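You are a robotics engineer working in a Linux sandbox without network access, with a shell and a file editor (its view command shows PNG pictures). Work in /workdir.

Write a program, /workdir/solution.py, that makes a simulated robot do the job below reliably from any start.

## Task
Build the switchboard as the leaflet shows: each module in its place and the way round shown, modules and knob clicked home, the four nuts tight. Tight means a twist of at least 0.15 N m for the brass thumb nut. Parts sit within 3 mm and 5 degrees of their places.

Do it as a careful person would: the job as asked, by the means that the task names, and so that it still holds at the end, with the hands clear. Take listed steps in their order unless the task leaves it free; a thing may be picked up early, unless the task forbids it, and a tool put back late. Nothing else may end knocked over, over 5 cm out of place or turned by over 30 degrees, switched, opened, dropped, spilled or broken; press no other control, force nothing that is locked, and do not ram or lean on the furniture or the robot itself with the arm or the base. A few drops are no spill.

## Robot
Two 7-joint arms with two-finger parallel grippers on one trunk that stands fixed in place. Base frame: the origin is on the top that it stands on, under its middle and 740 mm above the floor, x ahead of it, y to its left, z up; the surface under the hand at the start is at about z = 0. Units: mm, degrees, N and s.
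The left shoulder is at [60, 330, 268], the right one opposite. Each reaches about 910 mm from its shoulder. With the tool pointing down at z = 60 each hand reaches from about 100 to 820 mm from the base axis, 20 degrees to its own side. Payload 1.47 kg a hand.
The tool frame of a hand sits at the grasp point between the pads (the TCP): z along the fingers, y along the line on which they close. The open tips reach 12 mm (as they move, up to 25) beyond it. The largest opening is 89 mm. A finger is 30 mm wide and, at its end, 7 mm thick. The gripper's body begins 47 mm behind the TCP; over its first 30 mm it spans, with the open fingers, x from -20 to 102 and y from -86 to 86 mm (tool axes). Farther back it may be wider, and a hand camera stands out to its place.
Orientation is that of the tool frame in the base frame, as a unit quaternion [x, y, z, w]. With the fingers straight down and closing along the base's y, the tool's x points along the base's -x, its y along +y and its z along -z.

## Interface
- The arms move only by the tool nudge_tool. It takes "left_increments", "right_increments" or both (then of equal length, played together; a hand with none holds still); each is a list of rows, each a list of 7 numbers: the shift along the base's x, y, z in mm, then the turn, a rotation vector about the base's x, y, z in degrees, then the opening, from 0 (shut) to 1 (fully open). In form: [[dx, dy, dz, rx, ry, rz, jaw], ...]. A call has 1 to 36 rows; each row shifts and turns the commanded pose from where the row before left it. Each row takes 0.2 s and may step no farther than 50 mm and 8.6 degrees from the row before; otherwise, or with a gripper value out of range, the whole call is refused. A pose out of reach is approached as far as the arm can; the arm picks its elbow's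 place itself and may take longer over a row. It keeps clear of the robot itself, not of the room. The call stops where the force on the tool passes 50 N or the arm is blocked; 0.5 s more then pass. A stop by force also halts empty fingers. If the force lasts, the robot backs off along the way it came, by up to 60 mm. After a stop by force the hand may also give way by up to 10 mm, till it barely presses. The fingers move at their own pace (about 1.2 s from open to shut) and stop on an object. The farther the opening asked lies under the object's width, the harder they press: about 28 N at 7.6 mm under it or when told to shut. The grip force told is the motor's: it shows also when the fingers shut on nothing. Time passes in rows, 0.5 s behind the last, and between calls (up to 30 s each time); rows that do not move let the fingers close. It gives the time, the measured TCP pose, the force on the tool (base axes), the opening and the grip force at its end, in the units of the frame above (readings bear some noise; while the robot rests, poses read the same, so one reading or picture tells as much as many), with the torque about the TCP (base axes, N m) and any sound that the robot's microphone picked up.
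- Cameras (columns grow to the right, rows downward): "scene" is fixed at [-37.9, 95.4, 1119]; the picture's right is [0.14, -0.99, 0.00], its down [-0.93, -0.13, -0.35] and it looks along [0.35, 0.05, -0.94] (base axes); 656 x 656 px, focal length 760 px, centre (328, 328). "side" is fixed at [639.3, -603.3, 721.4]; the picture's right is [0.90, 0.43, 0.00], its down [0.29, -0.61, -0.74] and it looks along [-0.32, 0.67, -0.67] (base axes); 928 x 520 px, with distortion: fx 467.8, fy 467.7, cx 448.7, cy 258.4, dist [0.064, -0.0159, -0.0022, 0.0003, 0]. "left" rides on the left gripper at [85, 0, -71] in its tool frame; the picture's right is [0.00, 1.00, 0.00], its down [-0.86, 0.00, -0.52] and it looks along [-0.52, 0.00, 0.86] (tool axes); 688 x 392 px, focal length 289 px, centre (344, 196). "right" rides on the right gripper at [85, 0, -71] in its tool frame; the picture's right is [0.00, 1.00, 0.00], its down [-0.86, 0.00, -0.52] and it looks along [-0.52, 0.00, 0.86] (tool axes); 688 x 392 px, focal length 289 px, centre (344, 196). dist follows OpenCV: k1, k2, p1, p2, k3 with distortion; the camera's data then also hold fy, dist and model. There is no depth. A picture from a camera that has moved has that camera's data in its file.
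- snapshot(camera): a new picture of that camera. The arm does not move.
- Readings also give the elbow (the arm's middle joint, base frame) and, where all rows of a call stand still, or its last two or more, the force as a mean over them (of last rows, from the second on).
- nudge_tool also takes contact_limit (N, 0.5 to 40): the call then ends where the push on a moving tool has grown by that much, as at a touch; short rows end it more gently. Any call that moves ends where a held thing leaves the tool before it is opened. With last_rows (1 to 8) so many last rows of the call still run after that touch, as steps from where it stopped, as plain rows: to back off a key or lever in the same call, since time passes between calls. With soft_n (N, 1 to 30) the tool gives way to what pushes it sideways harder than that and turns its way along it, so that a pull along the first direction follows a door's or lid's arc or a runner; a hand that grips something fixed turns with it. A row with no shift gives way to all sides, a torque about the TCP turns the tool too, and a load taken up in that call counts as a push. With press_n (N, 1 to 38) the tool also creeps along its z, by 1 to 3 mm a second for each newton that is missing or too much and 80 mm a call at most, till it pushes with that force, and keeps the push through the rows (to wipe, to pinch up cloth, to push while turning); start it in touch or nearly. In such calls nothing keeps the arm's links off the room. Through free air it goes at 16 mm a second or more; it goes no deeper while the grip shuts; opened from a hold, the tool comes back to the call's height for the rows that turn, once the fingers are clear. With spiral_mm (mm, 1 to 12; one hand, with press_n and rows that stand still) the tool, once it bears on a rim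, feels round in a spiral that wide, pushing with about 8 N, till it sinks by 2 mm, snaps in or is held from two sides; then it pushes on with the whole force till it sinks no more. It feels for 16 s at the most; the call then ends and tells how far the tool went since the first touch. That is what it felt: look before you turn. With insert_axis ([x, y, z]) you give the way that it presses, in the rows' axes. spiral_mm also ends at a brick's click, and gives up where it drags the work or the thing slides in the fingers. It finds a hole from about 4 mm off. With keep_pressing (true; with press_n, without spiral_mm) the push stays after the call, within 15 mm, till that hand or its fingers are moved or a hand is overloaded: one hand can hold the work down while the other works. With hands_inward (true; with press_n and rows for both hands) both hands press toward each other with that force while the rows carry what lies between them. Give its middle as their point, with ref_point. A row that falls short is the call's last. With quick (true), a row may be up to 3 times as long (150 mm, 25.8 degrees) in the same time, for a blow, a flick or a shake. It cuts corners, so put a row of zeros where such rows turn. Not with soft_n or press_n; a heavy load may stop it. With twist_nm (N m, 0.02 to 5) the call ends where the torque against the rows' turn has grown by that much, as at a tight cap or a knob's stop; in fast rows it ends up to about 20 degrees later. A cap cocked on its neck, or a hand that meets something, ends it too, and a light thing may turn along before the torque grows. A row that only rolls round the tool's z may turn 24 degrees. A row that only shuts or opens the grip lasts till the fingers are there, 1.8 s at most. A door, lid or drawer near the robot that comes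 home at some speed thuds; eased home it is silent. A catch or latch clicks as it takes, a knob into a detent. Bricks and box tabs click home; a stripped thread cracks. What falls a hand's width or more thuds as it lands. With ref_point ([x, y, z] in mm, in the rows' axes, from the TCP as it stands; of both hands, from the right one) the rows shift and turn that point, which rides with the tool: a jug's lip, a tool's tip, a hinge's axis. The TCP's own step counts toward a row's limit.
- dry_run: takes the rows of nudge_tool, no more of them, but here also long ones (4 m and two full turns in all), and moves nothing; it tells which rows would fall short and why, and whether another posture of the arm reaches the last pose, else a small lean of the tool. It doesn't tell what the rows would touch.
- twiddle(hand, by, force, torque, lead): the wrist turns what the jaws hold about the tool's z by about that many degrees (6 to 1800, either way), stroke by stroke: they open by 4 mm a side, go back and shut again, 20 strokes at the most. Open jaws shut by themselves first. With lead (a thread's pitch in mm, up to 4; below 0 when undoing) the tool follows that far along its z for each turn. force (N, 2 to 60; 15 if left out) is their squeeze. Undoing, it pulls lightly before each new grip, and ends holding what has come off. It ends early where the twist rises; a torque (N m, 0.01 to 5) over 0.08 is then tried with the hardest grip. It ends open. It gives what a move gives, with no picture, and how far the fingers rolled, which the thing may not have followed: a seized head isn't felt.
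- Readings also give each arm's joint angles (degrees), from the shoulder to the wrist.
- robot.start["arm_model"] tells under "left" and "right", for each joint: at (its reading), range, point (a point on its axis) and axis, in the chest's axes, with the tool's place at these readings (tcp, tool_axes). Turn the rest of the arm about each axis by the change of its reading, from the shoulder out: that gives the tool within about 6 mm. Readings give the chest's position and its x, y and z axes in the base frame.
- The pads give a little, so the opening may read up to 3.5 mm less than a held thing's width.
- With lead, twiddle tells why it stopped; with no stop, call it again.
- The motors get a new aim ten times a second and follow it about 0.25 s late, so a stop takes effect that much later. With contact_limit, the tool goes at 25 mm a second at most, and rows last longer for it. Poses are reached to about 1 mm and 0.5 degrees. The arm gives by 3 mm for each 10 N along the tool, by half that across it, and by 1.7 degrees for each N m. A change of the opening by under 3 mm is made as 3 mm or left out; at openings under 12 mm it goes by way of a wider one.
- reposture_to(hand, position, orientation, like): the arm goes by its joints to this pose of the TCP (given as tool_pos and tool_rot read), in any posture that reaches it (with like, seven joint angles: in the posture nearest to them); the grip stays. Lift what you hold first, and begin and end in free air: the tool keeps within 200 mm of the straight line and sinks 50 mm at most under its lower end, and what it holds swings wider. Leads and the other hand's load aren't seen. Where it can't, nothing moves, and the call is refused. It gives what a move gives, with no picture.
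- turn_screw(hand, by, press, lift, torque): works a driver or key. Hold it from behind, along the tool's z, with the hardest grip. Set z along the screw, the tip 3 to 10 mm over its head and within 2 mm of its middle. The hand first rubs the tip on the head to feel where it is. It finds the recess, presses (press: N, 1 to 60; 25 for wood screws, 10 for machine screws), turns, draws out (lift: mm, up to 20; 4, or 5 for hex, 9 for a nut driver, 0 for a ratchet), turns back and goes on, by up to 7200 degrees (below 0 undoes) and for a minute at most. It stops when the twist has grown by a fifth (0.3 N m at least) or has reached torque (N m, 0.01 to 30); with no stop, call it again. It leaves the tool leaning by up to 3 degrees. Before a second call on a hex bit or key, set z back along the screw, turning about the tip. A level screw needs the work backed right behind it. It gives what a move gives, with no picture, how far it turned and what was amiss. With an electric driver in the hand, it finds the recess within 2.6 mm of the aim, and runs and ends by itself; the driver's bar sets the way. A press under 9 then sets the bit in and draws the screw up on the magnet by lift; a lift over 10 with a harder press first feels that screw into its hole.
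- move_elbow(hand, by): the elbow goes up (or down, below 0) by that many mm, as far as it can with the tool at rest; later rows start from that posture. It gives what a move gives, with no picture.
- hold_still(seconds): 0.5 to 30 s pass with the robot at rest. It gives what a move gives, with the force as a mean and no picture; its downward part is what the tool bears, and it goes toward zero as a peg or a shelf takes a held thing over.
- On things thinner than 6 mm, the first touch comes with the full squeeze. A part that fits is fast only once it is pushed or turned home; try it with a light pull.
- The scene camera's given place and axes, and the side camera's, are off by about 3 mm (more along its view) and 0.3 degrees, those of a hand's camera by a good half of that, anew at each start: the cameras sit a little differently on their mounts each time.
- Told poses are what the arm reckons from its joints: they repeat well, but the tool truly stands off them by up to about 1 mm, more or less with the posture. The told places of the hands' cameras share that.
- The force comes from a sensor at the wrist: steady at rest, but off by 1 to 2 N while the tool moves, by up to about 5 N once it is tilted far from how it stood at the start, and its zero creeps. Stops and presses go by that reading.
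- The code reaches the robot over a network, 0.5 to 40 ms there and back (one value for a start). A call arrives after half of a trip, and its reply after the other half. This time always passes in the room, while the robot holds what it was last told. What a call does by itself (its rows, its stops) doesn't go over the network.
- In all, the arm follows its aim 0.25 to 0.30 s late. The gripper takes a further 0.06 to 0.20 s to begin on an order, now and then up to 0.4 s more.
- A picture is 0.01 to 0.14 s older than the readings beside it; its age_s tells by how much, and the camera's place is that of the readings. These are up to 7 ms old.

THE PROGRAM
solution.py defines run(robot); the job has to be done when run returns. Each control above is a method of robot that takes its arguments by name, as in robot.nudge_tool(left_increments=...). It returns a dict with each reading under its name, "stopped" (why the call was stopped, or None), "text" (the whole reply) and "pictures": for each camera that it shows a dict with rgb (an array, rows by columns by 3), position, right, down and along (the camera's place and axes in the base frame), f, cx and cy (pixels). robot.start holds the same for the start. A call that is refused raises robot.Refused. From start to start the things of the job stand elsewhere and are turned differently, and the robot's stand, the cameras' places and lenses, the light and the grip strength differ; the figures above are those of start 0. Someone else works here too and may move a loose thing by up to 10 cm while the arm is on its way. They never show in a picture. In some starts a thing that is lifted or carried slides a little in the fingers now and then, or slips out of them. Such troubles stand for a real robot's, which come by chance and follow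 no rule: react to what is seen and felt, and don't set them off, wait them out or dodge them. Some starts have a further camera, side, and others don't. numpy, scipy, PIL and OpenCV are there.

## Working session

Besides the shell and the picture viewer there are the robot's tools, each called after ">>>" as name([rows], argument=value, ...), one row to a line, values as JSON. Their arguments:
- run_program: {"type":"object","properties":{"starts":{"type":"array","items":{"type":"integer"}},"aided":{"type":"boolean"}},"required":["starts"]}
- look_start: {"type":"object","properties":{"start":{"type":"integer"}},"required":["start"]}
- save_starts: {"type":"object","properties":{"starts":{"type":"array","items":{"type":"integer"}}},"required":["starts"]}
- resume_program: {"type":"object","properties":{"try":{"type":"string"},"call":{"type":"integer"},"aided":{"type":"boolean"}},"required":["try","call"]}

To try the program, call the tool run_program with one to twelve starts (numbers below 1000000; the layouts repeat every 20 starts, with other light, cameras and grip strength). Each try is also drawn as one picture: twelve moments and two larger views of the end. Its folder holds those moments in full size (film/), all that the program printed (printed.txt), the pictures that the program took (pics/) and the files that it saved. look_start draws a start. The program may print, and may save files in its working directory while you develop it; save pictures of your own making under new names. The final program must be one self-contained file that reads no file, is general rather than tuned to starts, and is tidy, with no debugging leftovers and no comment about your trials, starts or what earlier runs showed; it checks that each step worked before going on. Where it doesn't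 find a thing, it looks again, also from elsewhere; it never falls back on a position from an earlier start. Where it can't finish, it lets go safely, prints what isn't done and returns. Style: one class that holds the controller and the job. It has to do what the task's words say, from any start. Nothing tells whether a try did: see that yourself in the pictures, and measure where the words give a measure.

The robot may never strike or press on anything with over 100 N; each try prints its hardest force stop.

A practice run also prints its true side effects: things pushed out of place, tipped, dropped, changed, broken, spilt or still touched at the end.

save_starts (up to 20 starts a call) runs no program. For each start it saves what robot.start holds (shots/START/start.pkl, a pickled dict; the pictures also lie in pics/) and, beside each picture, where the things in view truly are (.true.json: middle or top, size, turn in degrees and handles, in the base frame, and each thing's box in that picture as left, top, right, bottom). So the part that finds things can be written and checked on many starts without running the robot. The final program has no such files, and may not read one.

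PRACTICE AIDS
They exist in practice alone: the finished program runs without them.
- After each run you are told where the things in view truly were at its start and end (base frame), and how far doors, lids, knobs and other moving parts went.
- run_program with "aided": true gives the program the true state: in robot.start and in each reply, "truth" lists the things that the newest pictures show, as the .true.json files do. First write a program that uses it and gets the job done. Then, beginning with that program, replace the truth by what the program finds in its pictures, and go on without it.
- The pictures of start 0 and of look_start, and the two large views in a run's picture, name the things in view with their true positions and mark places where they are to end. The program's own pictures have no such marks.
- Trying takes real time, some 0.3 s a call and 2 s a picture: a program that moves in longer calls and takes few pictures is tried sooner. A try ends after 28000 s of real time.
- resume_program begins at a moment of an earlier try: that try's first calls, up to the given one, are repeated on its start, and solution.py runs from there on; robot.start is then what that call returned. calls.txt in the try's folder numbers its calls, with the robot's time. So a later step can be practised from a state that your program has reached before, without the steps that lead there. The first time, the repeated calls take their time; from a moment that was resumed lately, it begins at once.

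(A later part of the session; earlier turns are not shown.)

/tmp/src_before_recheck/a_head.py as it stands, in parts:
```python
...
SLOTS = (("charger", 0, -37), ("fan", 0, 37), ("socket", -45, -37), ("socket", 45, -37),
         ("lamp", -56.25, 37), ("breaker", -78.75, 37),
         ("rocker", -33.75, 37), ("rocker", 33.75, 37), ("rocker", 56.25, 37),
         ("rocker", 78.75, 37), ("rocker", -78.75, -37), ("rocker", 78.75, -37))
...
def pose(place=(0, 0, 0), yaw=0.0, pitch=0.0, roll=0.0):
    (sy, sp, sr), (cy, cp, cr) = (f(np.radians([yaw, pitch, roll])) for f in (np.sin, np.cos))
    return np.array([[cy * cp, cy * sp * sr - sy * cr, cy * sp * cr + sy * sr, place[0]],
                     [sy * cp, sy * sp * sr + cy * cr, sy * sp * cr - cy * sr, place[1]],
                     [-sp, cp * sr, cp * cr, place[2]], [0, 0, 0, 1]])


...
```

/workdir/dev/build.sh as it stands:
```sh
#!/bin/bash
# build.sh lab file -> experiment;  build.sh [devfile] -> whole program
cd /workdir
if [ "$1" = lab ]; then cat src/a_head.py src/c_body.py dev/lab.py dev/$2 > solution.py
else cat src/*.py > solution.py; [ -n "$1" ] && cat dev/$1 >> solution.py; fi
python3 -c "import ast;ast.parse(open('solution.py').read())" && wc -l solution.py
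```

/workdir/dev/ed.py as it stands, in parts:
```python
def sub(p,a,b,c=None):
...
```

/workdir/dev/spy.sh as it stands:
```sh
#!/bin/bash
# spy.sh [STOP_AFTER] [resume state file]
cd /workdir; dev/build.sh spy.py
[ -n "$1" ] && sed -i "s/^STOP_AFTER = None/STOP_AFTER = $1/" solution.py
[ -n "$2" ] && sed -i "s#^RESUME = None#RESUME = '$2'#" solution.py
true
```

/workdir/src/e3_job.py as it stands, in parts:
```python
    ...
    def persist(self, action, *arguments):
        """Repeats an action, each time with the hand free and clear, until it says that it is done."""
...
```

```bash
cd /workdir; cat src/e2_looks.py
```

```text
    # ------------------------------------------------------------ looking

    def view(self, picture, solids):
        """A picture of the hand at work made ready for use, without its fingers and these solids."""
        view = make_view(picture, self.arm.mount)
        fingers = [apply(self.tool(), corners(finger)) for finger in finger_blocks(round(self.reading("width")))]
        for points in fingers + [corners(solid) for solid in solids]:
            view.usable[silhouette(view, points, 3)] = 0
        weigh_colours(view, self.arm.hue)
        view.hand = self.hand
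        return view

    def snapshot(self):
        picture = self.robot.snapshot(camera=self.hand)["pictures"][self.hand]
        return self.view(picture, [*self.robot_blocks(self.hand), column(self.arm.foot, 66, 0, 330)])

    def snapshot_from(self, tool):
        self.travel(tool)
        return self.snapshot()

    def measure_table(self, view):
        places = on_level(view, np.argwhere(view.mat)[::7, ::-1], 0)[:, :2]
        low, high = np.percentile(places, (0.05, 99.95), axis=0)
        self.table = np.array([np.minimum(self.table[0], low), np.maximum(self.table[1], high)])

    def close_off(self, view):
        """Leaves out of the search what lies beyond the table or behind the leaflet."""
        outline = oblong(self.table[1, 0], np.ptp(self.table[:, 1]), self.table[1, 0] / 2, self.table[:, 1].mean())
        view.open &= silhouette(view, ring(outline, 0), 0)
        view.open[covered(view, "leaflet", self.leaflet.frame, 12)] = 0

    def lookouts(self, height):
        """Poses from which the cameras see all of the table, each with its hand."""
        right, left = self.table[:, 1]
        for hand, outer, inner in (("left", left - 220, 60), ("right", right + 220, -60)):
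            inner += (left + right) / 2
            for x, y, lean in ((490, outer, 0), (430, outer, 19), (430, inner, 19), (490, inner, 0)):
                yield hand, camera_at((x, y, height), 180, lean)

    def survey(self, heights):
        """Finds everything on the table from the next of these heights, and how the cameras sit on their mounts."""
        views = []
        for hand, tool in self.lookouts(next(heights)):
            self.use(hand)
            self.arm.mount = np.eye(4)
            with suppress(RuntimeError):
                views.append(self.snapshot_from(tool))
        across = np.arange(self.table[0, 1] + 80, self.table[1, 1] - 80, 30)
        self.leaflet = find_large(views, "leaflet", list(product(range(450, 680, 25), across, [0])), [0])
        for view in views:
            self.close_off(view)
        found = [find_large(views, kind, list(product(range(100, 600, 30), across, [height])))
                 for kind, height in ((0, 0), ("grid", STRIP_TOP), ("cover", STRIP_TOP))]
        if any(thing.quality < 0.18 or thing.match < 0.4 for thing in found):
            raise RuntimeError("the box and the plates weren't all seen")
        self.board, *self.loose = found
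        self.stands = [plate.frame for plate in self.loose]
        for hand in reversed(HANDS):
            self.calibrate(hand)
        for view in views:
            view.camera = view.camera @ self.arms[view.hand].mount
            self.find_parts(view)
        return True

    def calibrate(self, hand):
        """Looks at a plate from three turns of the wrist alone, and fits the camera's mount to that."""
        self.use(hand)
        base, obstacles, options = self.arm.foot, self.obstacles(hand), []
        for plate, out in product(self.loose, (0, 50, 100)):
            place = plate.frame[:3, 3] + out * unit((plate.frame[:3, 3] - base) * [1, 1, 0]) + UP * 156
            tools = [tool_pose(place, heading(place - base) + 180 + turn) for turn in (-110, 0, 110)]
            cost = sum(self.effort(hand, tool, FULL_OPENING, obstacles) for tool in tools) + out / 300 + norm(place - base) / 300
            options.append((cost, plate, tools))
        for _, plate, tools in sorted(options, key=lambda option: option[0])[:3]:
            with suppress(RuntimeError):
                views = [self.snapshot_from(tool) for tool in tools]
                frame, mount, quality = fit_mount(views, shape_of(plate.kind), self.refound(views, plate).frame)
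                if quality > 0.45:
                    plate.frame, self.arm.mount = frame, mount
                    return

    def large_things(self):
        return [thing for thing in [self.board, *self.loose] if thing.kind not in STOCK]

    def forget(self, thing):
        self.loose, self.lost_at = [other for other in self.loose if other is not thing], centre(thing)

    def refound(self, views, thing):
        """A known thing fitted anew; a large one that isn't where it was is sought round about, level or tilted."""
        if thing is self.fallen:
            return judged(views, thing.kind, thing.frame, 3, 4)
        found = identified(views, thing)
        if thing.kind in ROUND or thing.kind in STOCK and found.quality < 0.55:
            other = recognise(views, centre(thing), STOCK if found.quality < 0.55 else [thing.kind])
            # From straight above, a nut in shadow looks upright either way up.
            unclear = other.kind == thing.kind == "nut" and unit(views[0].camera[:3, 3] - centre(thing))[2] > 0.975
            return other if other.score > (2.5 if unclear else 1.3) * found.score else found
        for freedom in (FLAT, ANYHOW) if thing.kind not in STOCK else ():
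            if not is_sound(found):
                moved_to = find_large(views, thing.kind, upright(thing.frame)[:3, 3] + UP * STRIP_TOP * (thing.kind in PLATES)
                                      + lattice(120, 30), freedom=freedom)
                found = moved_to if moved_to.shown > 0.5 and moved_to.quality > 0.35 else found
        return found

    def follow_up(self, view, thing, least_shown=0.6):
        """Fits a small part anew if the view shows it well; forgets it if it is gone."""
        now = appraised([view], thing.kind, thing.frame, thing.quality)
        if now.shown > least_shown and now.seen_from < 450 and (now.match < 0.4 or now.seen_from < max(230, 0.8 * thing.seen_from)):
            now = self.refound([view], thing)
            if is_sound(now):
                vars(thing).update(vars(now))
            elif now.match < 0.4:
                return self.forget(thing)
        view.open[covered(view, thing.kind, thing.frame, 5)] = 0

    def find_parts(self, view, wanted=None):
        """Brings the list of small parts up to date with what a view shows; the wanted one may be partly hidden."""
        parts = sorted((thing for thing in self.loose if thing.kind in STOCK),
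                       key=lambda thing: norm(centre(thing) - view.camera[:3, 3]))
        if any(thing is self.fallen for thing in parts):
            self.follow_up(view, self.fallen)
        for points in [corners(solid).clip((-np.inf, -np.inf, 0)) for solid in stand_blocks(self.stands)] + [
                apply(thing.frame, shape_of(thing.kind).corners) for thing in self.large_things()]:
            view.open[silhouette(view, points, 5)] = 0
        for thing in parts:
            if thing is not self.fallen:
                self.follow_up(view, thing, 0.3 if thing is wanted else 0.6)
        tried = []
        while places := [place for place in blobs(view, 450) if all(norm(place - other) > 20 for other in tried)]:
            tried.append(places[0])
            thing = recognise([view], places[0])
            if is_sound(thing) and thing.shown > 0.7:
                self.loose = [other for other in self.loose if norm(centre(other) - centre(thing)) > 20] + [thing]
                view.open[covered(view, thing.kind, thing.frame, 5)] = 0

    def check_grip(self, view):
        """Measures how the held thing sits in the fingers, and takes it out of the view.

        Most likely it is as deep in them as it was taken; else it has slid down. A fan may be a quarter turn off.
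        """
        held, tool, fits = self.held, self.tool(), []
        starts = [(x, z, (2.5, 2, 3) if z else (2, 0.4, 0.6)) for x in (-5, 0, 5) for z in (0, 4, 9)] + [(0, 4, (14, 14, 21))]
        for (x, z, slack), turn in product(starts, (0, 90) if held.kind == "fan" else (0,)):
            grip, quality = fit_in_hand(view, shape_of(held.kind), tool, shifted(held.grip @ pose(yaw=turn), (x, 0, z)), slack)
            worth = quality + appraised([view], held.kind, tool @ grip, quality).match / 2
            across, _, along = grip[:3, 3] - held.grip[:3, 3]
            fits.append((worth + 0.15 * (not z) - turn / 1200 + 0.02 * min(0, along) - 0.025 * abs(across), worth, grip))
        _, worth, grip = max(fits, key=lambda fit: fit[0])
        if worth < 0.45:
            raise RuntimeError(f"the {held.kind} doesn't sit in the fingers as it should")
        held.grip = grip

    def look(self, wanted=None, measure=True):
        """Takes a picture and brings all that it shows up to date; what it bore out gets a new seen_from."""
        view = self.snapshot()
        if self.held:
            if measure:
                self.check_grip(view)
            hidden = covered(view, self.held.kind, self.tool() @ self.held.grip, 3)
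            view.usable[hidden] = view.open[hidden] = 0
        self.close_off(view)
        for thing in self.large_things():
            now = appraised([view], thing.kind, thing.frame, thing.quality)
            if now.pixels > 12000 and (now.seen_from < min(330, 0.85 * thing.seen_from) or now.shown > 0.5 and now.match < 0.3):
                found = self.refound([view], thing)
                if is_sound(found):
                    found.frame = nearest_like(thing.kind, found.frame, thing.frame)
                vars(thing).update(vars(found) if is_sound(found) else {"match": now.match})
        self.find_parts(Record(**{**vars(view), "open": view.open.copy()}), wanted)
        return view

    def confirms(self, thing, measure=True):
        """Looks, and says whether that showed the thing."""
        thing.seen_from = np.inf
        self.look(thing, measure)
        return thing.seen_from < np.inf

    def follow_board(self):
        """Makes sure, with a part lowered to it, that the board hasn't been moved away meanwhile."""
        before = Record(**vars(self.board))
        if not self.confirms(self.board, False) and self.board.match > 0.12:
            self.board.seen_from = before.seen_from
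        if self.board.seen_from == np.inf or norm(difference(before.frame, self.board.frame)) > 12:
            raise RuntimeError("the board has been moved")

    def look_round(self, place, height):
        """Two views down on a place from different sides, by the hand that gets them more easily."""
        options = []
        for hand in HANDS:
            obstacles = self.obstacles(hand)
            tools = {yaw: camera_at(apply(pose((*place[:2], height), yaw), (60, 0, 0)), yaw) for yaw in range(0, 360, 45)}
            costs = {yaw: self.effort(hand, tool, self.arms[hand].opening, obstacles) for yaw, tool in tools.items()}
            options += [(costs[a] + costs[b] + 0.3 * (hand != self.hand) - abs(wrap(a - b)) / 900, hand, tools[a], tools[b])
                        for a, b in product(tools, tools) if abs(wrap(a - b)) >= 90]
        _, hand, *tools = min(options, key=lambda option: option[0])
        self.use(hand)
        for tool in tools:
            self.travel(tool)
            yield self.look()

    def parts(self, kind):
        return [thing for thing in self.loose if thing.kind == kind]

    def is_missing(self, kind):
        return len(self.parts(kind)) < sum(other == kind for other, *_ in self.to_do)

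    def inspect(self, kind, place):
        """Looks round a place for a missing part; if it isn't flat on the table, then lying anyhow, far and near."""
        for height, reach in ((280, 150), (220, 20)):
            views = []
            for view in self.look_round(place, height):
                if not self.is_missing(kind):
                    return
                views.append(view)
            for view, thing in product(views, self.loose):
                if thing.kind in STOCK:
                    view.open[covered(view, thing.kind, thing.frame, 1)] = 0
            places = place * (1, 1, 0) + lattice(reach, 10 if kind in STOCK else 20)
            for thing in self.large_things():
                beneath = distance(bounding_block(thing.kind, thing.frame), places + UP * 17) < 0
                places[beneath, 2] = 50 if thing is self.board else 19
            found = find_askew(views, kind, places, self.large_things())
            if not found:
                return
            place = centre(found)
        self.fallen = found
        self.loose.append(found)

    def dropped_in(self, kind, seat):
        """The pose on the board of a part that was lost over its place and sits in it, if one does."""
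        goal = self.board.frame @ seat
        if not self.is_missing(kind) or norm((self.lost_at - goal[:3, 3])[:2]) > 45:
            return None
        views, engaged = list(self.look_round(goal[:3, 3], 220)), INSERTION[kind][1]
        goals = [self.board.frame @ seat @ pose(yaw=turn) for turn in ((0, 180) if kind == "grid" else (0,))]
        found = best_of(judged(views, kind, shifted(goal, UP * engaged * share), 1.5, 2, ANYHOW)
                        for goal, share in product(goals, (0.1, 0.4, 0.7)))
        for goal in goals if is_sound(found) and found.match > 0.4 else ():
            offset = difference(goal, nearest_like(kind, found.frame, goal))
            if norm(offset[:2]) < 3 and -3 < offset[2] < engaged and norm(offset[3:5]) < 10 and abs(offset[5]) < 16:
                return inverse(self.board.frame) @ goal
        return None

    def find_board(self):
        """Looks round the board's last place, and farther and farther from it, until it is seen."""
        for offset in sorted(lattice(100, 100), key=norm):
            with suppress(RuntimeError, self.robot.Refused):
                if any(self.board.seen_from < np.inf for _ in self.look_round(self.board.frame[:3, 3] + offset, 290)):
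                    return
        raise RuntimeError("the board wasn't found")

    def seek(self, kind):
        """The loose parts of a kind. While one is missing the table is searched, outward from where it was lost."""
        right, left = self.table[:, 1]
        stations = [self.lost_at, *map(np.array, product((200, 400, 600), np.linspace(right + 150, left - 150, 5), [0]))]
        for place in sorted(stations, key=lambda place: norm(place - stations[0])):
            if self.is_missing(kind):
                for thing in self.loose:
                    thing.seen_from = np.inf
                with suppress(RuntimeError, self.robot.Refused):
                    self.inspect(kind, place)
        if not self.parts(kind):
            raise RuntimeError(f"no {kind} was found")
        return self.parts(kind)
```

```bash
cd /workdir/dev; ./spy.sh; (OMP_NUM_THREADS=1 timeout 560 python offline.py 2>&1 | sed -E 's/ [a-z]{3}[LR]1\.[0-4]//g; s/ [a-z]{3}[LR]~2\.[0-7]/ ~/g' | cut -c1-260)
```

```text
1948 solution.py
0 t28 sw82 [43/-27] ~ [43/-27] ~ [43/-27] BOXl0.0 griL1.7 ~ breL~2.9 breL1.6 rocR1.6 ~ ~ rocL~2.8 rocL1.6 ~ rocL~3.5 ~ nutL1.7 The switchboard is built.
1 t45 sw84 [94/45] rocL~3.3 [94/45] rocL~4.5 [94/45] BOXl0.0 griL1.8 lamL~5.8 lamL~3.0 breL~3.6 breL1.5 rocL~2.8 ~ ~ ~ rocL~4.1 ~ The switchboard is built.
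2 t19 sw85 [58/-18] ~ [58/-18] ~ [58/-18] BOXl0.1 griL1.8 socL1.7 socL1.7 lamL~3.3 ~ ~ ~ ~ ~ ~ ~ rocL1.6 rocL~3.6 ~ The switchboard is built.
3 t18 sw81 [56/27] ~ [56/27] BOXr0.0 ~ ~ ~ ~ ~ ~ ~ rocL~3.9 ~ covR~3.2 nutR1.8 The switchboard is built.
4 t11 sw79 [33/18] BOXr0.0 ~ ~ breL~3.4 ~ ~ ~ ~ ~ ~ ~ covR1.8 The switchboard is built.
5 t19 sw82 [58/-27] rocL~3.3 [58/-27] knoL~2.9 [58/-27] BOXl0.0 griL1.6 fanL1.6 ~ breL~4.8 ~ rocL1.5 ~ ~ rocL~2.8 rocL1.6 ~ rocL~3.2 ~ knoL1.5 nutL1.7 The switchboard is built.
6 t19 sw82 [97/-9] ~ [97/-9] ~ [97/-9] BOXl0.0 griL1.6 lamL~3.6 ~ breL~2.8 breL1.6 ~ ~ ~ rocL~4.2 ~ rocL1.6 rocL~4.4 ~ nutL1.8 The switchboard is built.
7 t15 sw84 [75/-9] ~ [75/-9] BOXr0.0 griL~4.0 griL2.2 socL1.8 socL1.6 ~ ~ ~ ~ ~ ~ rocR~3.4 rocR~3.7 ~ nutL1.8 The switchboard is built.
8 t29 sw88 [86/36] rocL~4.9 [86/36] ~ [86/36] BOXl0.0 griL1.9 ~ lamL~3.7 ~ ~ ~ rocL~2.8 rocL1.5 ~ rocL~3.4 ~ rocL~4.2 rocL~2.9 rocL1.6 The switchboard is built.
9 t14 sw74 [8/27] BOXr0.0 ~ breL~3.2 ~ ~ ~ ~ rocL~3.4 rocL~3.4 ~ nutL1.6 The switchboard is built.
10 t20 sw89 [80/-36] ~ [80/-36] ~ [80/-36] BOXr0.0 griL1.8 ~ socL1.9 ~ ~ ~ ~ rocL~3.4 ~ rocR~3.5 rocR~3.6 ~ nutL1.5 The switchboard is built.
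11 t15 sw77 [24/-18] ~ [24/-18] BOXl0.0 griL1.8 chaL1.5 socL1.6 lamR~2.8 breL~3.7 ~ ~ ~ rocL~3.2 ~ rocL~4.0 rocL~2.9 rocL1.6 LIFT rocker [613. -40.] 0.1 ~ nutL1.8 The switchboard is built.
12 t21 sw81 [72/45] rocL~3.3 [72/45] ~ [72/45] BOXl0.0 griL1.8 ~ breL~2.8 breL1.6 rocL1.7 ~ rocR1.5 ~ rocL~3.0 rocL1.5 rocL~3.2 ~ rocL~3.2 ~ knoL1.6 The switchboard is built.
13 t14 sw82 [51/-18] ~ [51/-18] BOXr0.0 griL2.2 socL~2.9 socL1.6 ~ breL~3.3 ~ ~ ~ ~ rocL~2.8 rocL1.6 rocL~4.1 rocL~2.9 rocL1.5 nutL1.6 nutL1.8 The switchboard is built.
14 t16 sw86 [56/-27] ~ [56/-27] BOXl0.0 griL1.6 ~ breL~4.0 ~ breL1.5 ~ rocL~2.8 ~ rocL~2.8 rocL1.6 ~ rocL~3.3 ~ nutL1.7 The switchboard is built.
15 t16 sw77 [107/-36] ~ [107/-36] ~ [107/-36] BOXr0.0 griL1.6 ~ ~ breL1.6 ~ ~ ~ rocR~3.9 ~ The switchboard is built.
16 t21 sw80 [25/-27] ~ [25/-27] BOXl0.0 griL2.0 socL1.7 socL1.6 ~ breL~4.3 ~ ~ ~ ~ rocL~3.8 ~ rocL1.6 rocL~4.1 rocL~2.8 rocL1.5 nutL1.6 nutL1.7 The switchboard is built.
17 t28 sw85 [43/-27] ~ [43/-27] BOXr0.0 griL2.0 breL~3.0 breL1.6 ~ ~ ~ ~ rocL~3.5 rocL~3.7 ~ The switchboard is built.
18 t26 sw87 [72/-27] ~ [72/-27] ~ [72/-27] ~ [72/-27] BOXr0.0 griL2.1 socL1.7 socL1.7 ~ ~ ~ ~ rocL~2.8 ~ rocL~3.9 rocL~2.9 rocL1.6 rocL~3.8 ~ rocL1.6 nutL1.8 The switchboard is built.
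19 t23 sw86 [68/-27] rocR~4.7 [68/-27] BOXr0.0 fanL1.6 ~ ~ ~ ~ ~ rocR1.6 rocR~3.2 rocR1.6 rocR~3.2 ~ rocR~3.4 ~ covR~4.1 covR2.1 The switchboard is built.
```

```bash
cd /workdir/dev; python - <<'EOF'
from ed import sub
sub('e3_job', '    def build(self):', '        for finish in', '''    def fit_parts(self):
        while self.to_do:
            kind, *place = self.to_do[0]
            if not self.persist(self.do_step, kind, pose(place)):
                self.faults.append(f"the {kind} and the parts after it aren't fitted")
                return
            if self.jolted and 1 < self.board.kind <= len(SLOTS) + 1:
                self.persist(self.check_modules)

    def build(self):
        if self.persist(self.survey, cycle((300, 350, 270))):
            self.fit_parts()
        else:
            self.faults.append("the box and the plates weren't found, so nothing is fitted")
''')
EOF
tail -32 ../src/e3_job.py; ./spy.sh; cat drops.py | head -40; (OMP_NUM_THREADS=1 timeout 500 python drops.py 40 2>&1 | sed -E 's/ [a-z]{3}[LR]1\.[0-4]//g; s/ [a-z]{3}[LR]~2\.[0-7]/ ~/g' | cut -c1-200 | tail -45)
```

```text
        self.failures = []
        for _ in range(24):
            try:
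                self.get_clear()
                if action(*arguments):
                    return True
            except (RuntimeError, self.robot.Refused) as setback:
                print(f"Trying again: {setback}.")
        return False

    def fit_parts(self):
        while self.to_do:
            kind, *place = self.to_do[0]
            if not self.persist(self.do_step, kind, pose(place)):
                self.faults.append(f"the {kind} and the parts after it aren't fitted")
                return
            if self.jolted and 1 < self.board.kind <= len(SLOTS) + 1:
                self.persist(self.check_modules)

    def build(self):
        if self.persist(self.survey, cycle((300, 350, 270))):
            self.fit_parts()
        else:
            self.faults.append("the box and the plates weren't found, so nothing is fitted")
        for finish in (self.get_clear, self.park):
            with suppress(RuntimeError, self.robot.Refused):
                finish()
        print("Not done: " + "; ".join(self.faults) + "." if self.faults else "The switchboard is built.")


def run(robot):
    Switchboard(robot).build()
1952 solution.py
"""random drops: can the planner deal with them?"""
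from offline import *
def trial(a):
    n,seed=a; rng=np.random.default_rng(seed*20+n); d=Dry(Fake(n)); d.n=n; d.seed=0; d.out=[]; d.survey(None)
    kind=rng.choice(['nut','nut','knob','rocker','rocker','socket','fan','lamp','breaker']); num=[k for k,*_ in STEPS].index(kind)
    if (c:=d.board_course()): d.board.frame=c[-1]
    for k,*_ in STEPS[:num]: p=d.parts(k)[0]; d.forget(p)
    d.loose=[t for t in d.loose if distance(footprint(d.board.frame),centre(t)[None])[0]>25]; d.board.kind=num; d.to_do=list(STEPS[num:])
    if d.parts(kind): d.forget(d.parts(kind)[0])
    ri=rng.integers(len(rests_of(kind))); rest=rests_of(kind)[ri]; obs=d.obstacles('left')
    while 1:
        p=d.board.frame[:3,3]+[*rng.uniform(-230,230,2),0]; T=pose(p,rng.uniform(0,360))@rest
        gap=clearance(apply(T,shape_of(kind).faces[:,:3]),obs,60)
        if 0<gap<50 and p[0]>150 and distance(footprint(d.board.frame),p[None])[0]>0: break
    part=Record(kind=kind,frame=T,quality=1,seen_from=100); d.loose.append(part); t=time.time()
    m=d.plan(part,pose(STEPS[num][1:]))
    note=''
    for _ in range(2):
        if m: break
        try: pinch,shift=d.way_out(part)
        except RuntimeError: note+=' STUCK'; break
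        note+=f' drag {shift[:2]}'; part.frame=shifted(part.frame,shift); m=d.plan(part,pose(STEPS[num][1:]))
    return f"{n},{seed} {kind} rest {ri} at {p[:2].round()} gap {gap:.0f} board {distance(footprint(d.board.frame),p[None])[0]:.0f} t {time.time()-t:.0f} "+(f"cost {m.whole_cost:.1f}" if m else 'NONE')+note
if __name__=='__main__':
    R=list(Pool(2).imap(trial,list(product(range(20),range(int(sys.argv[1]))))))
    print(len(R),'trials'); print('\n'.join(r for r in R if 'NONE' in r)); print('dragged',sum('drag' in r for r in R),'slow',sum(int(r.split(' t ')[1].split()[0])>8 for r in R))
```

```bash
cd /workdir; cat src/b1_shapes.py src/b2_edges.py
```

```text
# ---------------------------------------------------------------- shapes

def oblong(width, height, x=0.0, y=0.0):
    return np.array([[-1, -1], [1, -1], [1, 1], [-1, 1]]) * [width / 2, height / 2] + [x, y]


def disc(diameter, x=0.0, y=0.0):
    angles = np.radians(np.arange(0.5, 16) * 22.5)
    return np.c_[np.cos(angles), np.sin(angles)] * diameter * 0.507 + [x, y]


def ring(outline, height):
    return np.c_[outline, np.full(len(outline), height)]


def edge_rows(start, end, faces, spacing, smooth=False):
    """Points along an edge, each with the edge's way and the normals of the two faces that meet there."""
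    count = max(1, round(norm(end - start) / spacing))
    return [np.r_[start + (end - start) * (i + 0.5) / count, unit(end - start), faces[0], faces[1], smooth]
            for i in range(count)]


def face_rows(polygon, normal, material, spacing):
    """Points all over a face, each with the face's normal, its share of the area and its material."""
    axes = np.array([unit(polygon[1] - polygon[0]), unit(np.cross(normal, polygon[1] - polygon[0]))])
    flat = (polygon - polygon[0]) @ axes.T
    low, size = flat.min(0), np.ptp(flat, axis=0)
    counts = np.ceil(size / spacing).astype(int)
    cells = low + (np.argwhere(np.ones(counts)) + 0.5) * size / counts
    return [np.r_[polygon[0] + cell @ axes, normal, np.prod(size / counts), MATERIALS.index(material)]
            for cell in cells[within(flat, cells)]]


def within(outline, points):
    sides, offsets = np.roll(outline, -1, 0) - outline, points[:, None] - outline
    return (sides[:, 0] * offsets[..., 1] >= sides[:, 1] * offsets[..., 0]).all(1)


def prism(outline, bottom, top, material, top_outline=None, spacing=2.0):
    """A convex solid between two level outlines."""
    low, high = ring(outline, bottom), ring(outline if top_outline is None else top_outline, top)
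    sides = unit(np.cross(low - np.roll(low, 1, 0), high - low))
    edges, faces = [], face_rows(high, UP, material, spacing) + face_rows(low[::-1], -UP, material, spacing)
    for i, side in enumerate(sides):
        edges += edge_rows(high[i - 1], high[i], (UP, side), spacing) + edge_rows(low[i - 1], low[i], (-UP, side), spacing)
        edges += edge_rows(low[i - 1], high[i - 1], (sides[i - 1], side), spacing, smooth=len(sides) > 4)
        faces += face_rows(np.array([low[i - 1], low[i], high[i], high[i - 1]]), side, material, spacing)
    planes = np.c_[np.vstack([sides, UP, -UP]), -np.r_[(sides * low).sum(1), top, -bottom]]
    return Record(edges=np.array(edges), faces=np.array(faces), solids=[planes], corners=np.vstack([low, high]))


def marked(shape, outlines, height, material=None, spacing=2.0):
    """The shape with patches of another material on a level face; without a material they are openings."""
    edges, faces = list(shape.edges), shape.faces.copy()
    normal = UP if height == shape.corners[:, 2].max() else -UP
    for outline in outlines:
        border = ring(outline, height)
        edges += [row for i in range(len(border)) for row in edge_rows(border[i - 1], border[i], (normal, normal), spacing)]
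        inside = within(outline, faces[:, :2]) & (np.abs(faces[:, 2] - height) < 0.01)
        if material:
            faces[inside, 7] = MATERIALS.index(material)
        else:
            faces = faces[~inside]
    return Record(edges=np.array(edges), faces=faces, solids=shape.solids, corners=shape.corners)


def moved(shape, frame):
    def carry(rows, vectors):
        turned = [rows[:, 3 * i:3 * i + 3] @ frame[:3, :3].T for i in range(1, vectors + 1)]
        return np.hstack([apply(frame, rows[:, :3]), *turned, rows[:, 3 * vectors + 3:]])
    return Record(edges=carry(shape.edges, 3), faces=carry(shape.faces, 1), corners=apply(frame, shape.corners),
                  solids=[planes @ inverse(frame) for planes in shape.solids])


def joined(*shapes):
    solids = [planes for shape in shapes for planes in shape.solids]
    faces = np.vstack([shape.faces for shape in shapes])
    outside = faces[:, :3] + 0.1 * faces[:, 3:6]
    faces = faces[np.all([(outside @ planes[:, :3].T + planes[:, 3]).max(1) > 0 for planes in solids], axis=0)]
    return Record(edges=np.vstack([shape.edges for shape in shapes]), solids=solids,
                  faces=np.random.default_rng(0).permutation(faces), corners=np.vstack([s.corners for s in shapes]))


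def module_shape(kind):
    body, cap = (41.1, 44.4) if kind in WIDE else (18.7, 22)
    colour = {"charger": "grey", "fan": "blue", "lamp": "red", "breaker": "black"}.get(kind, "white")
    face = prism(oblong(cap, 44.6), BODY_HEIGHT, CAP_TOP, colour)
    back = prism(oblong(body - 4.6, 33.8), 0, 3, "black", oblong(body, 38.4))
    parts = [marked(back, [oblong(8, 7, 0, y) for y in (-11, 11)], 0, "brass"),
             prism(oblong(body, 38.4), 3, BODY_HEIGHT, "black")]
    if kind == "charger":
        face = marked(face, [oblong(13.2, 5.35, 0, y) for y in (-9.2, 9.2)], CAP_TOP, "black")
    elif kind == "socket":
        pins = (8, 0, 9.5), (5.25, -10.2, -2.6), (5.25, 10.2, -2.6), (6.6, -9.45, -13.6), (6.6, 9.45, -13.6)
        face = marked(face, [disc(*pin) for pin in pins], CAP_TOP, "black")
    elif kind == "fan":
        parts.append(prism(disc(5.8), CAP_TOP, 37, "grey"))
    elif kind == "lamp":
        parts.append(prism(disc(14), CAP_TOP, 32, "red", disc(8)))
    elif kind == "breaker":
        parts.append(prism(oblong(11.3, 7.7, 0, -9), CAP_TOP, 35, "orange"))
    else:
        paddle = marked(prism(oblong(18.2, 40.3), -4, 0, "white"), [oblong(10, 4, 0, 14.5)], 0, "red")
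        parts.append(moved(paddle, pose((0, 0, 30.5), roll=-4)))
    return joined(face, *parts)


def openings_of(kind):
    if kind == "grid":
        return [oblong(41.85 if module in WIDE else 19.35, 39.3, x, y) for module, x, y in SLOTS]
    return [oblong(181, 46.3, 0, y) for y in (-37, 37)] if kind == "cover" else []


@lru_cache(None)
def shape_of(kind):
    """The shape of a kind of thing; a number stands for the box with that many of the steps done."""
    if isinstance(kind, int):
        box = marked(prism(oblong(*PLATE), 0, BOX_TOP, "wood", spacing=5), [oblong(194.4, 138.6)], BOX_TOP, "wood", 5)
        studs = [prism(disc(4.6, *stud), BOX_TOP, STUD_TOP - 1.5, "brass") for stud in STUDS]
        return joined(box, *studs, *(moved(shape_of(part), pose(place)) for part, *place in STEPS[:kind]))
    if kind == "knob":
        body = marked(prism(disc(26), 0, 14.2, "black"), [disc(6.2)], 0, "black", spacing=0.3)
        return joined(body, prism(disc(26), 14.2, KNOB_TOP, "black", disc(22.5)))
    if kind == "nut":
        head = marked(prism(disc(22), 10.5, NUT_TOP, "brass"), [disc(4.9)], NUT_TOP, "black")
        return joined(marked(prism(disc(14.8), 0, 10.5, "brass"), [disc(4.9)], 0, "black"), head)
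    if kind in PLATES:
        thickness, material = (GRID_TOP - BOX_TOP, "grey") if kind == "grid" else (COVER_TOP - GRID_TOP, "beige")
        holes = openings_of(kind) + [disc(5.6, *stud) for stud in STUDS]
        plate = marked(prism(oblong(*PLATE), 0, thickness, material, spacing=5), holes, thickness, spacing=5)
        bars = ((250, 27.7, 0, 0), (250, 24.9, 0, 72.6), (250, 24.9, 0, -72.6), (34.5, 170, 107.8, 0), (34.5, 170, -107.8, 0))
        if kind == "cover":
            plate.solids = [prism(oblong(*bar), 0, thickness, material, spacing=50).solids[0] for bar in bars]
        return joined(plate)
    if kind == "leaflet":
        return joined(prism(oblong(160, 420, 80), 0, 267, "white", oblong(6, 420, 157), spacing=15))
    return module_shape(kind)


@lru_cache(None)
def rests_of(kind):
    """The poses in which a part can lie on the table, its middle over the origin; upright comes first."""
    if kind not in STOCK:
        return [pose()]
    points = shape_of(kind).corners
    middle, planes, rests = middle_of(kind), ConvexHull(points).equations, []
    downs = [-UP, (-1, 0, 0), UP] + {"knob": [], "nut": [(-1, 0, -0.5)]}.get(kind, [(1, 0, 0), (0, 1, 0), (0, -1, 0)])
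    for down in downs:
        plane = planes[np.argmax((planes[:, :3] @ down) / -(planes[:, :3] @ middle + planes[:, 3]))]
        rest = pose()
        rest[:3, :3] = Rotation.align_vectors([-UP], [plane[:3]])[0].as_matrix()
        rests.append(shifted(rest, [*-apply(rest, middle)[:2], -plane[3]]))
    return rests


def middle_of(kind):
    return UP * (16 if kind in WIDE + NARROW else {"knob": KNOB_TOP / 2, "nut": 13}.get(kind, 0))


def like_turns(kind):
    """The turns about its own z that leave a thing as it was."""
    return range(0, 360, 30) if kind in ROUND else (0, 180) if kind in (0, "cover", "charger", "fan", "lamp") else (0,)


# ---------------------------------------------------------------- fitting shapes to edges in pictures

def make_view(picture, mount):
    told = pose(picture["position"])
    told[:3, :3] = Rotation.from_matrix(np.c_[picture["right"], picture["down"], picture["along"]]).as_matrix()
    rgb = cv2.GaussianBlur(picture["rgb"].astype(np.float32), (0, 0), 0.7)
    usable = np.pad(np.ones(np.subtract(rgb.shape[:2], 6), np.uint8), 3)
    return Record(camera=told @ mount, focal=picture["f"], rgb=rgb, usable=usable,
                  centre=np.array([picture["cx"], picture["cy"]]) - 0.5)


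def project(view, points):
    """The pixels of points that are given in the camera's own frame."""
    return points[..., :2] / points[..., 2:].clip(1) * view.focal + view.centre


def pixel_index(view, pixels):
    """Rows and columns for looking pixels up; those outside the picture land on its unusable border."""
    rows, columns = view.usable.shape
    return (pixels[..., 1] + 0.5).clip(0, rows - 1).astype(int), (pixels[..., 0] + 0.5).clip(0, columns - 1).astype(int)


def silhouette(view, points, margin):
    """The mask of the convex body with these corners, widened by so many pixels."""
    points, mask = apply(inverse(view.camera), points), np.zeros_like(view.usable)
    ahead, behind = points[points[:, 2] >= 15], points[points[:, 2] < 15, None]
    if len(ahead):
        cuts = ahead + (behind - ahead) * (ahead[:, 2:] - 15) / (ahead[:, 2:] - behind[..., 2:])
        hull = cv2.convexHull(project(view, np.vstack([ahead, *cuts])).round().astype(np.int32))
        cv2.fillConvexPoly(mask, hull, 1)
        cv2.polylines(mask, [hull], True, 1, 2 * margin + 1)
    return mask > 0


def covered(view, kind, frame, margin):
    """The mask of what a thing hides; a plate's openings stay free."""
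    mask = silhouette(view, apply(frame, shape_of(kind).corners), margin)
    for outline in openings_of(kind):
        below, above = (silhouette(view, apply(frame, ring(outline, height)), 0) for height in (0, 6))
        mask &= cv2.erode(np.uint8(below & above), np.ones((2 * margin + 1,) * 2, np.uint8)) == 0
    return mask


def in_sight(shape, points, eye):
    """Which of the points on a shape aren't hidden from the eye by the shape itself."""
    rays, clear = unit(eye - points), np.ones(len(points), bool)
    for planes in shape.solids:
        gap, rate = -(points @ planes[:, :3].T + planes[:, 3] + 0.05), rays @ planes[:, :3].T + 1e-9
        enter, leave = np.where(rate < 0, gap / rate, 0.1).max(1), np.where(rate > 0, gap / rate, 1e9).min(1)
        clear &= enter.clip(0.1) >= leave
    return clear


def seen_edges(view, shape, frame):
    """The visible edge points of a shape at this pose in the camera's frame, their pixels and normals."""
    eye, edges = inverse(frame)[:3, 3], shape.edges
    first, second = (((eye - edges[:, :3]) * edges[:, i:i + 3]).sum(1) > 0 for i in (6, 9))
    pixels = project(view, apply(frame, edges[:, :3]))
    keep = np.where(edges[:, 12] > 0, first != second, first | second) & (view.usable[pixel_index(view, pixels)] > 0)
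    keep[keep] = in_sight(shape, edges[keep, :3], eye)
    edges, pixels = edges[keep], pixels[keep]
    along = unit(project(view, apply(frame, edges[:, :3] + 0.1 * edges[:, 3:6])) - pixels)
    return edges[:, :3], pixels, along[:, ::-1] * [1, -1]


def edge_profiles(view, pixels, normals, reach):
    """How sharply the picture changes across each edge point, in quarter pixels from -reach to reach."""
    offsets = np.arange(-4 * reach - 3, 4 * reach + 4)[:, None] / 4
    colours = 0
    for aside in (-1, 0, 1):
        at = ((pixels + aside * normals[:, ::-1] * [1, -1])[:, None] + offsets * normals[:, None]).astype(np.float32)
        colours = colours + cv2.remap(view.rgb, at[..., 0], at[..., 1], cv2.INTER_CUBIC, borderMode=cv2.BORDER_REPLICATE) / 3
    return norm(colours[:, 6:] - colours[:, :-6]) / np.sqrt(4 * colours[:, 3:-3].mean(2).clip(8) + 50)


def measure_edges(views, shape, placing, values, spread, reach):
    """Edge profiles in all views, and how far each edge point moves across itself with each value."""
    profiles, rates = [np.zeros((0, 8 * reach + 1))], [np.zeros((0, len(values)))]
    for view in views:
        points, pixels, normals = seen_edges(view, shape, placing(view, values))
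        if len(points):
            profiles.append(edge_profiles(view, pixels, normals, reach))
            moves = [project(view, apply(placing(view, values + step), points)) - pixels for step in np.diag(spread) / 100]
            rates.append((np.array(moves) * normals).sum(2).T * 100)
    return np.vstack(profiles), np.vstack(rates)


def best_shift(profiles, rates):
    """The change of the values, within one spread each, that lays most edge points on edges."""
    random, best = np.random.default_rng(0), np.zeros((1, rates.shape[1]))
    strength, rows = np.tanh(profiles / 3), np.arange(len(profiles))
    for width in (1, 0.35, 0.15):
        tries = np.vstack([best, (best + random.uniform(-width, width, (900 // len(best), *best.shape)).clip(-1, 1)).reshape(-1, best.shape[1])])
        columns = (4 * tries @ rates.T + profiles.shape[1] / 2).clip(0, profiles.shape[1] - 1).astype(int)
        best = tries[np.argsort(-strength[rows, columns].mean(1))[:12]]
    return best[0]


def align(views, shape, placing, spread, search=True):
    """Fits the values of placing(view, values), which gives the shape's pose in a view's camera frame.

    Returns them with the share of the visible edge points that lie on an edge.
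    """
    values, spread = np.zeros(len(spread)), np.array(spread, float)
    if search:
        profiles, rates = measure_edges(views, shape, placing, values, spread, 16)
        values += best_shift(profiles, rates) * spread if len(rates) else 0
    for reach in (3, 2, 2):
        profiles, rates = measure_edges(views, shape, placing, values, spread, reach)
        if len(rates) < 12:
            return values, 0.0
        offsets, rows = np.arange(1 - 4 * reach, 4 * reach) / 4, np.arange(len(rates))
        before, middle, after = profiles[:, :-2], profiles[:, 1:-1], profiles[:, 2:]
        peaks = ((middle >= before) & (middle > after)) * middle
        i = (np.sqrt(peaks) * np.exp(-(offsets / reach) ** 2)).argmax(1)
        found = offsets[i] + ((before - after) / (before - 2 * middle + after).clip(None, -1e-6))[rows, i].clip(-1, 1) / 8
        trust, step = np.tanh(peaks[rows, i]) ** 2, np.zeros(len(values))
        for _ in range(5):
            weights = trust / (1 + ((found - rates @ step) / (0.25 * reach)) ** 2)
            step = np.linalg.solve((rates.T * weights) @ rates + np.eye(len(values)), (rates.T * weights) @ found - values / spread)
        values += step * spread
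    return values, float(np.mean(trust * np.exp(-((found - rates @ step) / 0.9) ** 2)))


def fit_in_place(views, kind, frame, spread):
    """A thing's pose after shifts and turns of about these spreads; those without a spread are left out."""
    def shoved(values):
        return stepped(frame[None], (values @ np.eye(6)[spread > 0])[None], middle_of(kind))[0, 0]

    values, quality = align(views, shape_of(kind), lambda view, v: inverse(view.camera) @ shoved(v), spread[spread > 0])
    return shoved(values), quality


def fit_in_hand(view, shape, tool, grip, slack):
    """A held thing's pose in the tool frame; slack is how far it can slide across and along the fingers, and swing."""
    def slipped(values):
        return pose(UP * 18) @ small_move(values) @ shifted(grip, UP * -18)

    values, quality = align([view], shape, lambda view, v: inverse(view.camera) @ tool @ slipped(v),
                            (slack[0], 0.8, slack[1], 0.6, slack[2], 0.6))
    return slipped(values), quality


def fit_mount(views, shape, frame):
    """How a hand's camera truly sits on its mount, from views of one level thing with the hand turned."""
    def slid(values):
        return frame @ pose((*values[:2], 0), values[2])

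    values, quality = align(views, shape, lambda view, v: inverse(view.camera @ small_move(v[3:])) @ slid(v),
                            (2, 2, 0.5, 2, 2, 4, 0.25, 0.25, 0.25), search=False)
    return slid(values), small_move(values[3:]), quality
```

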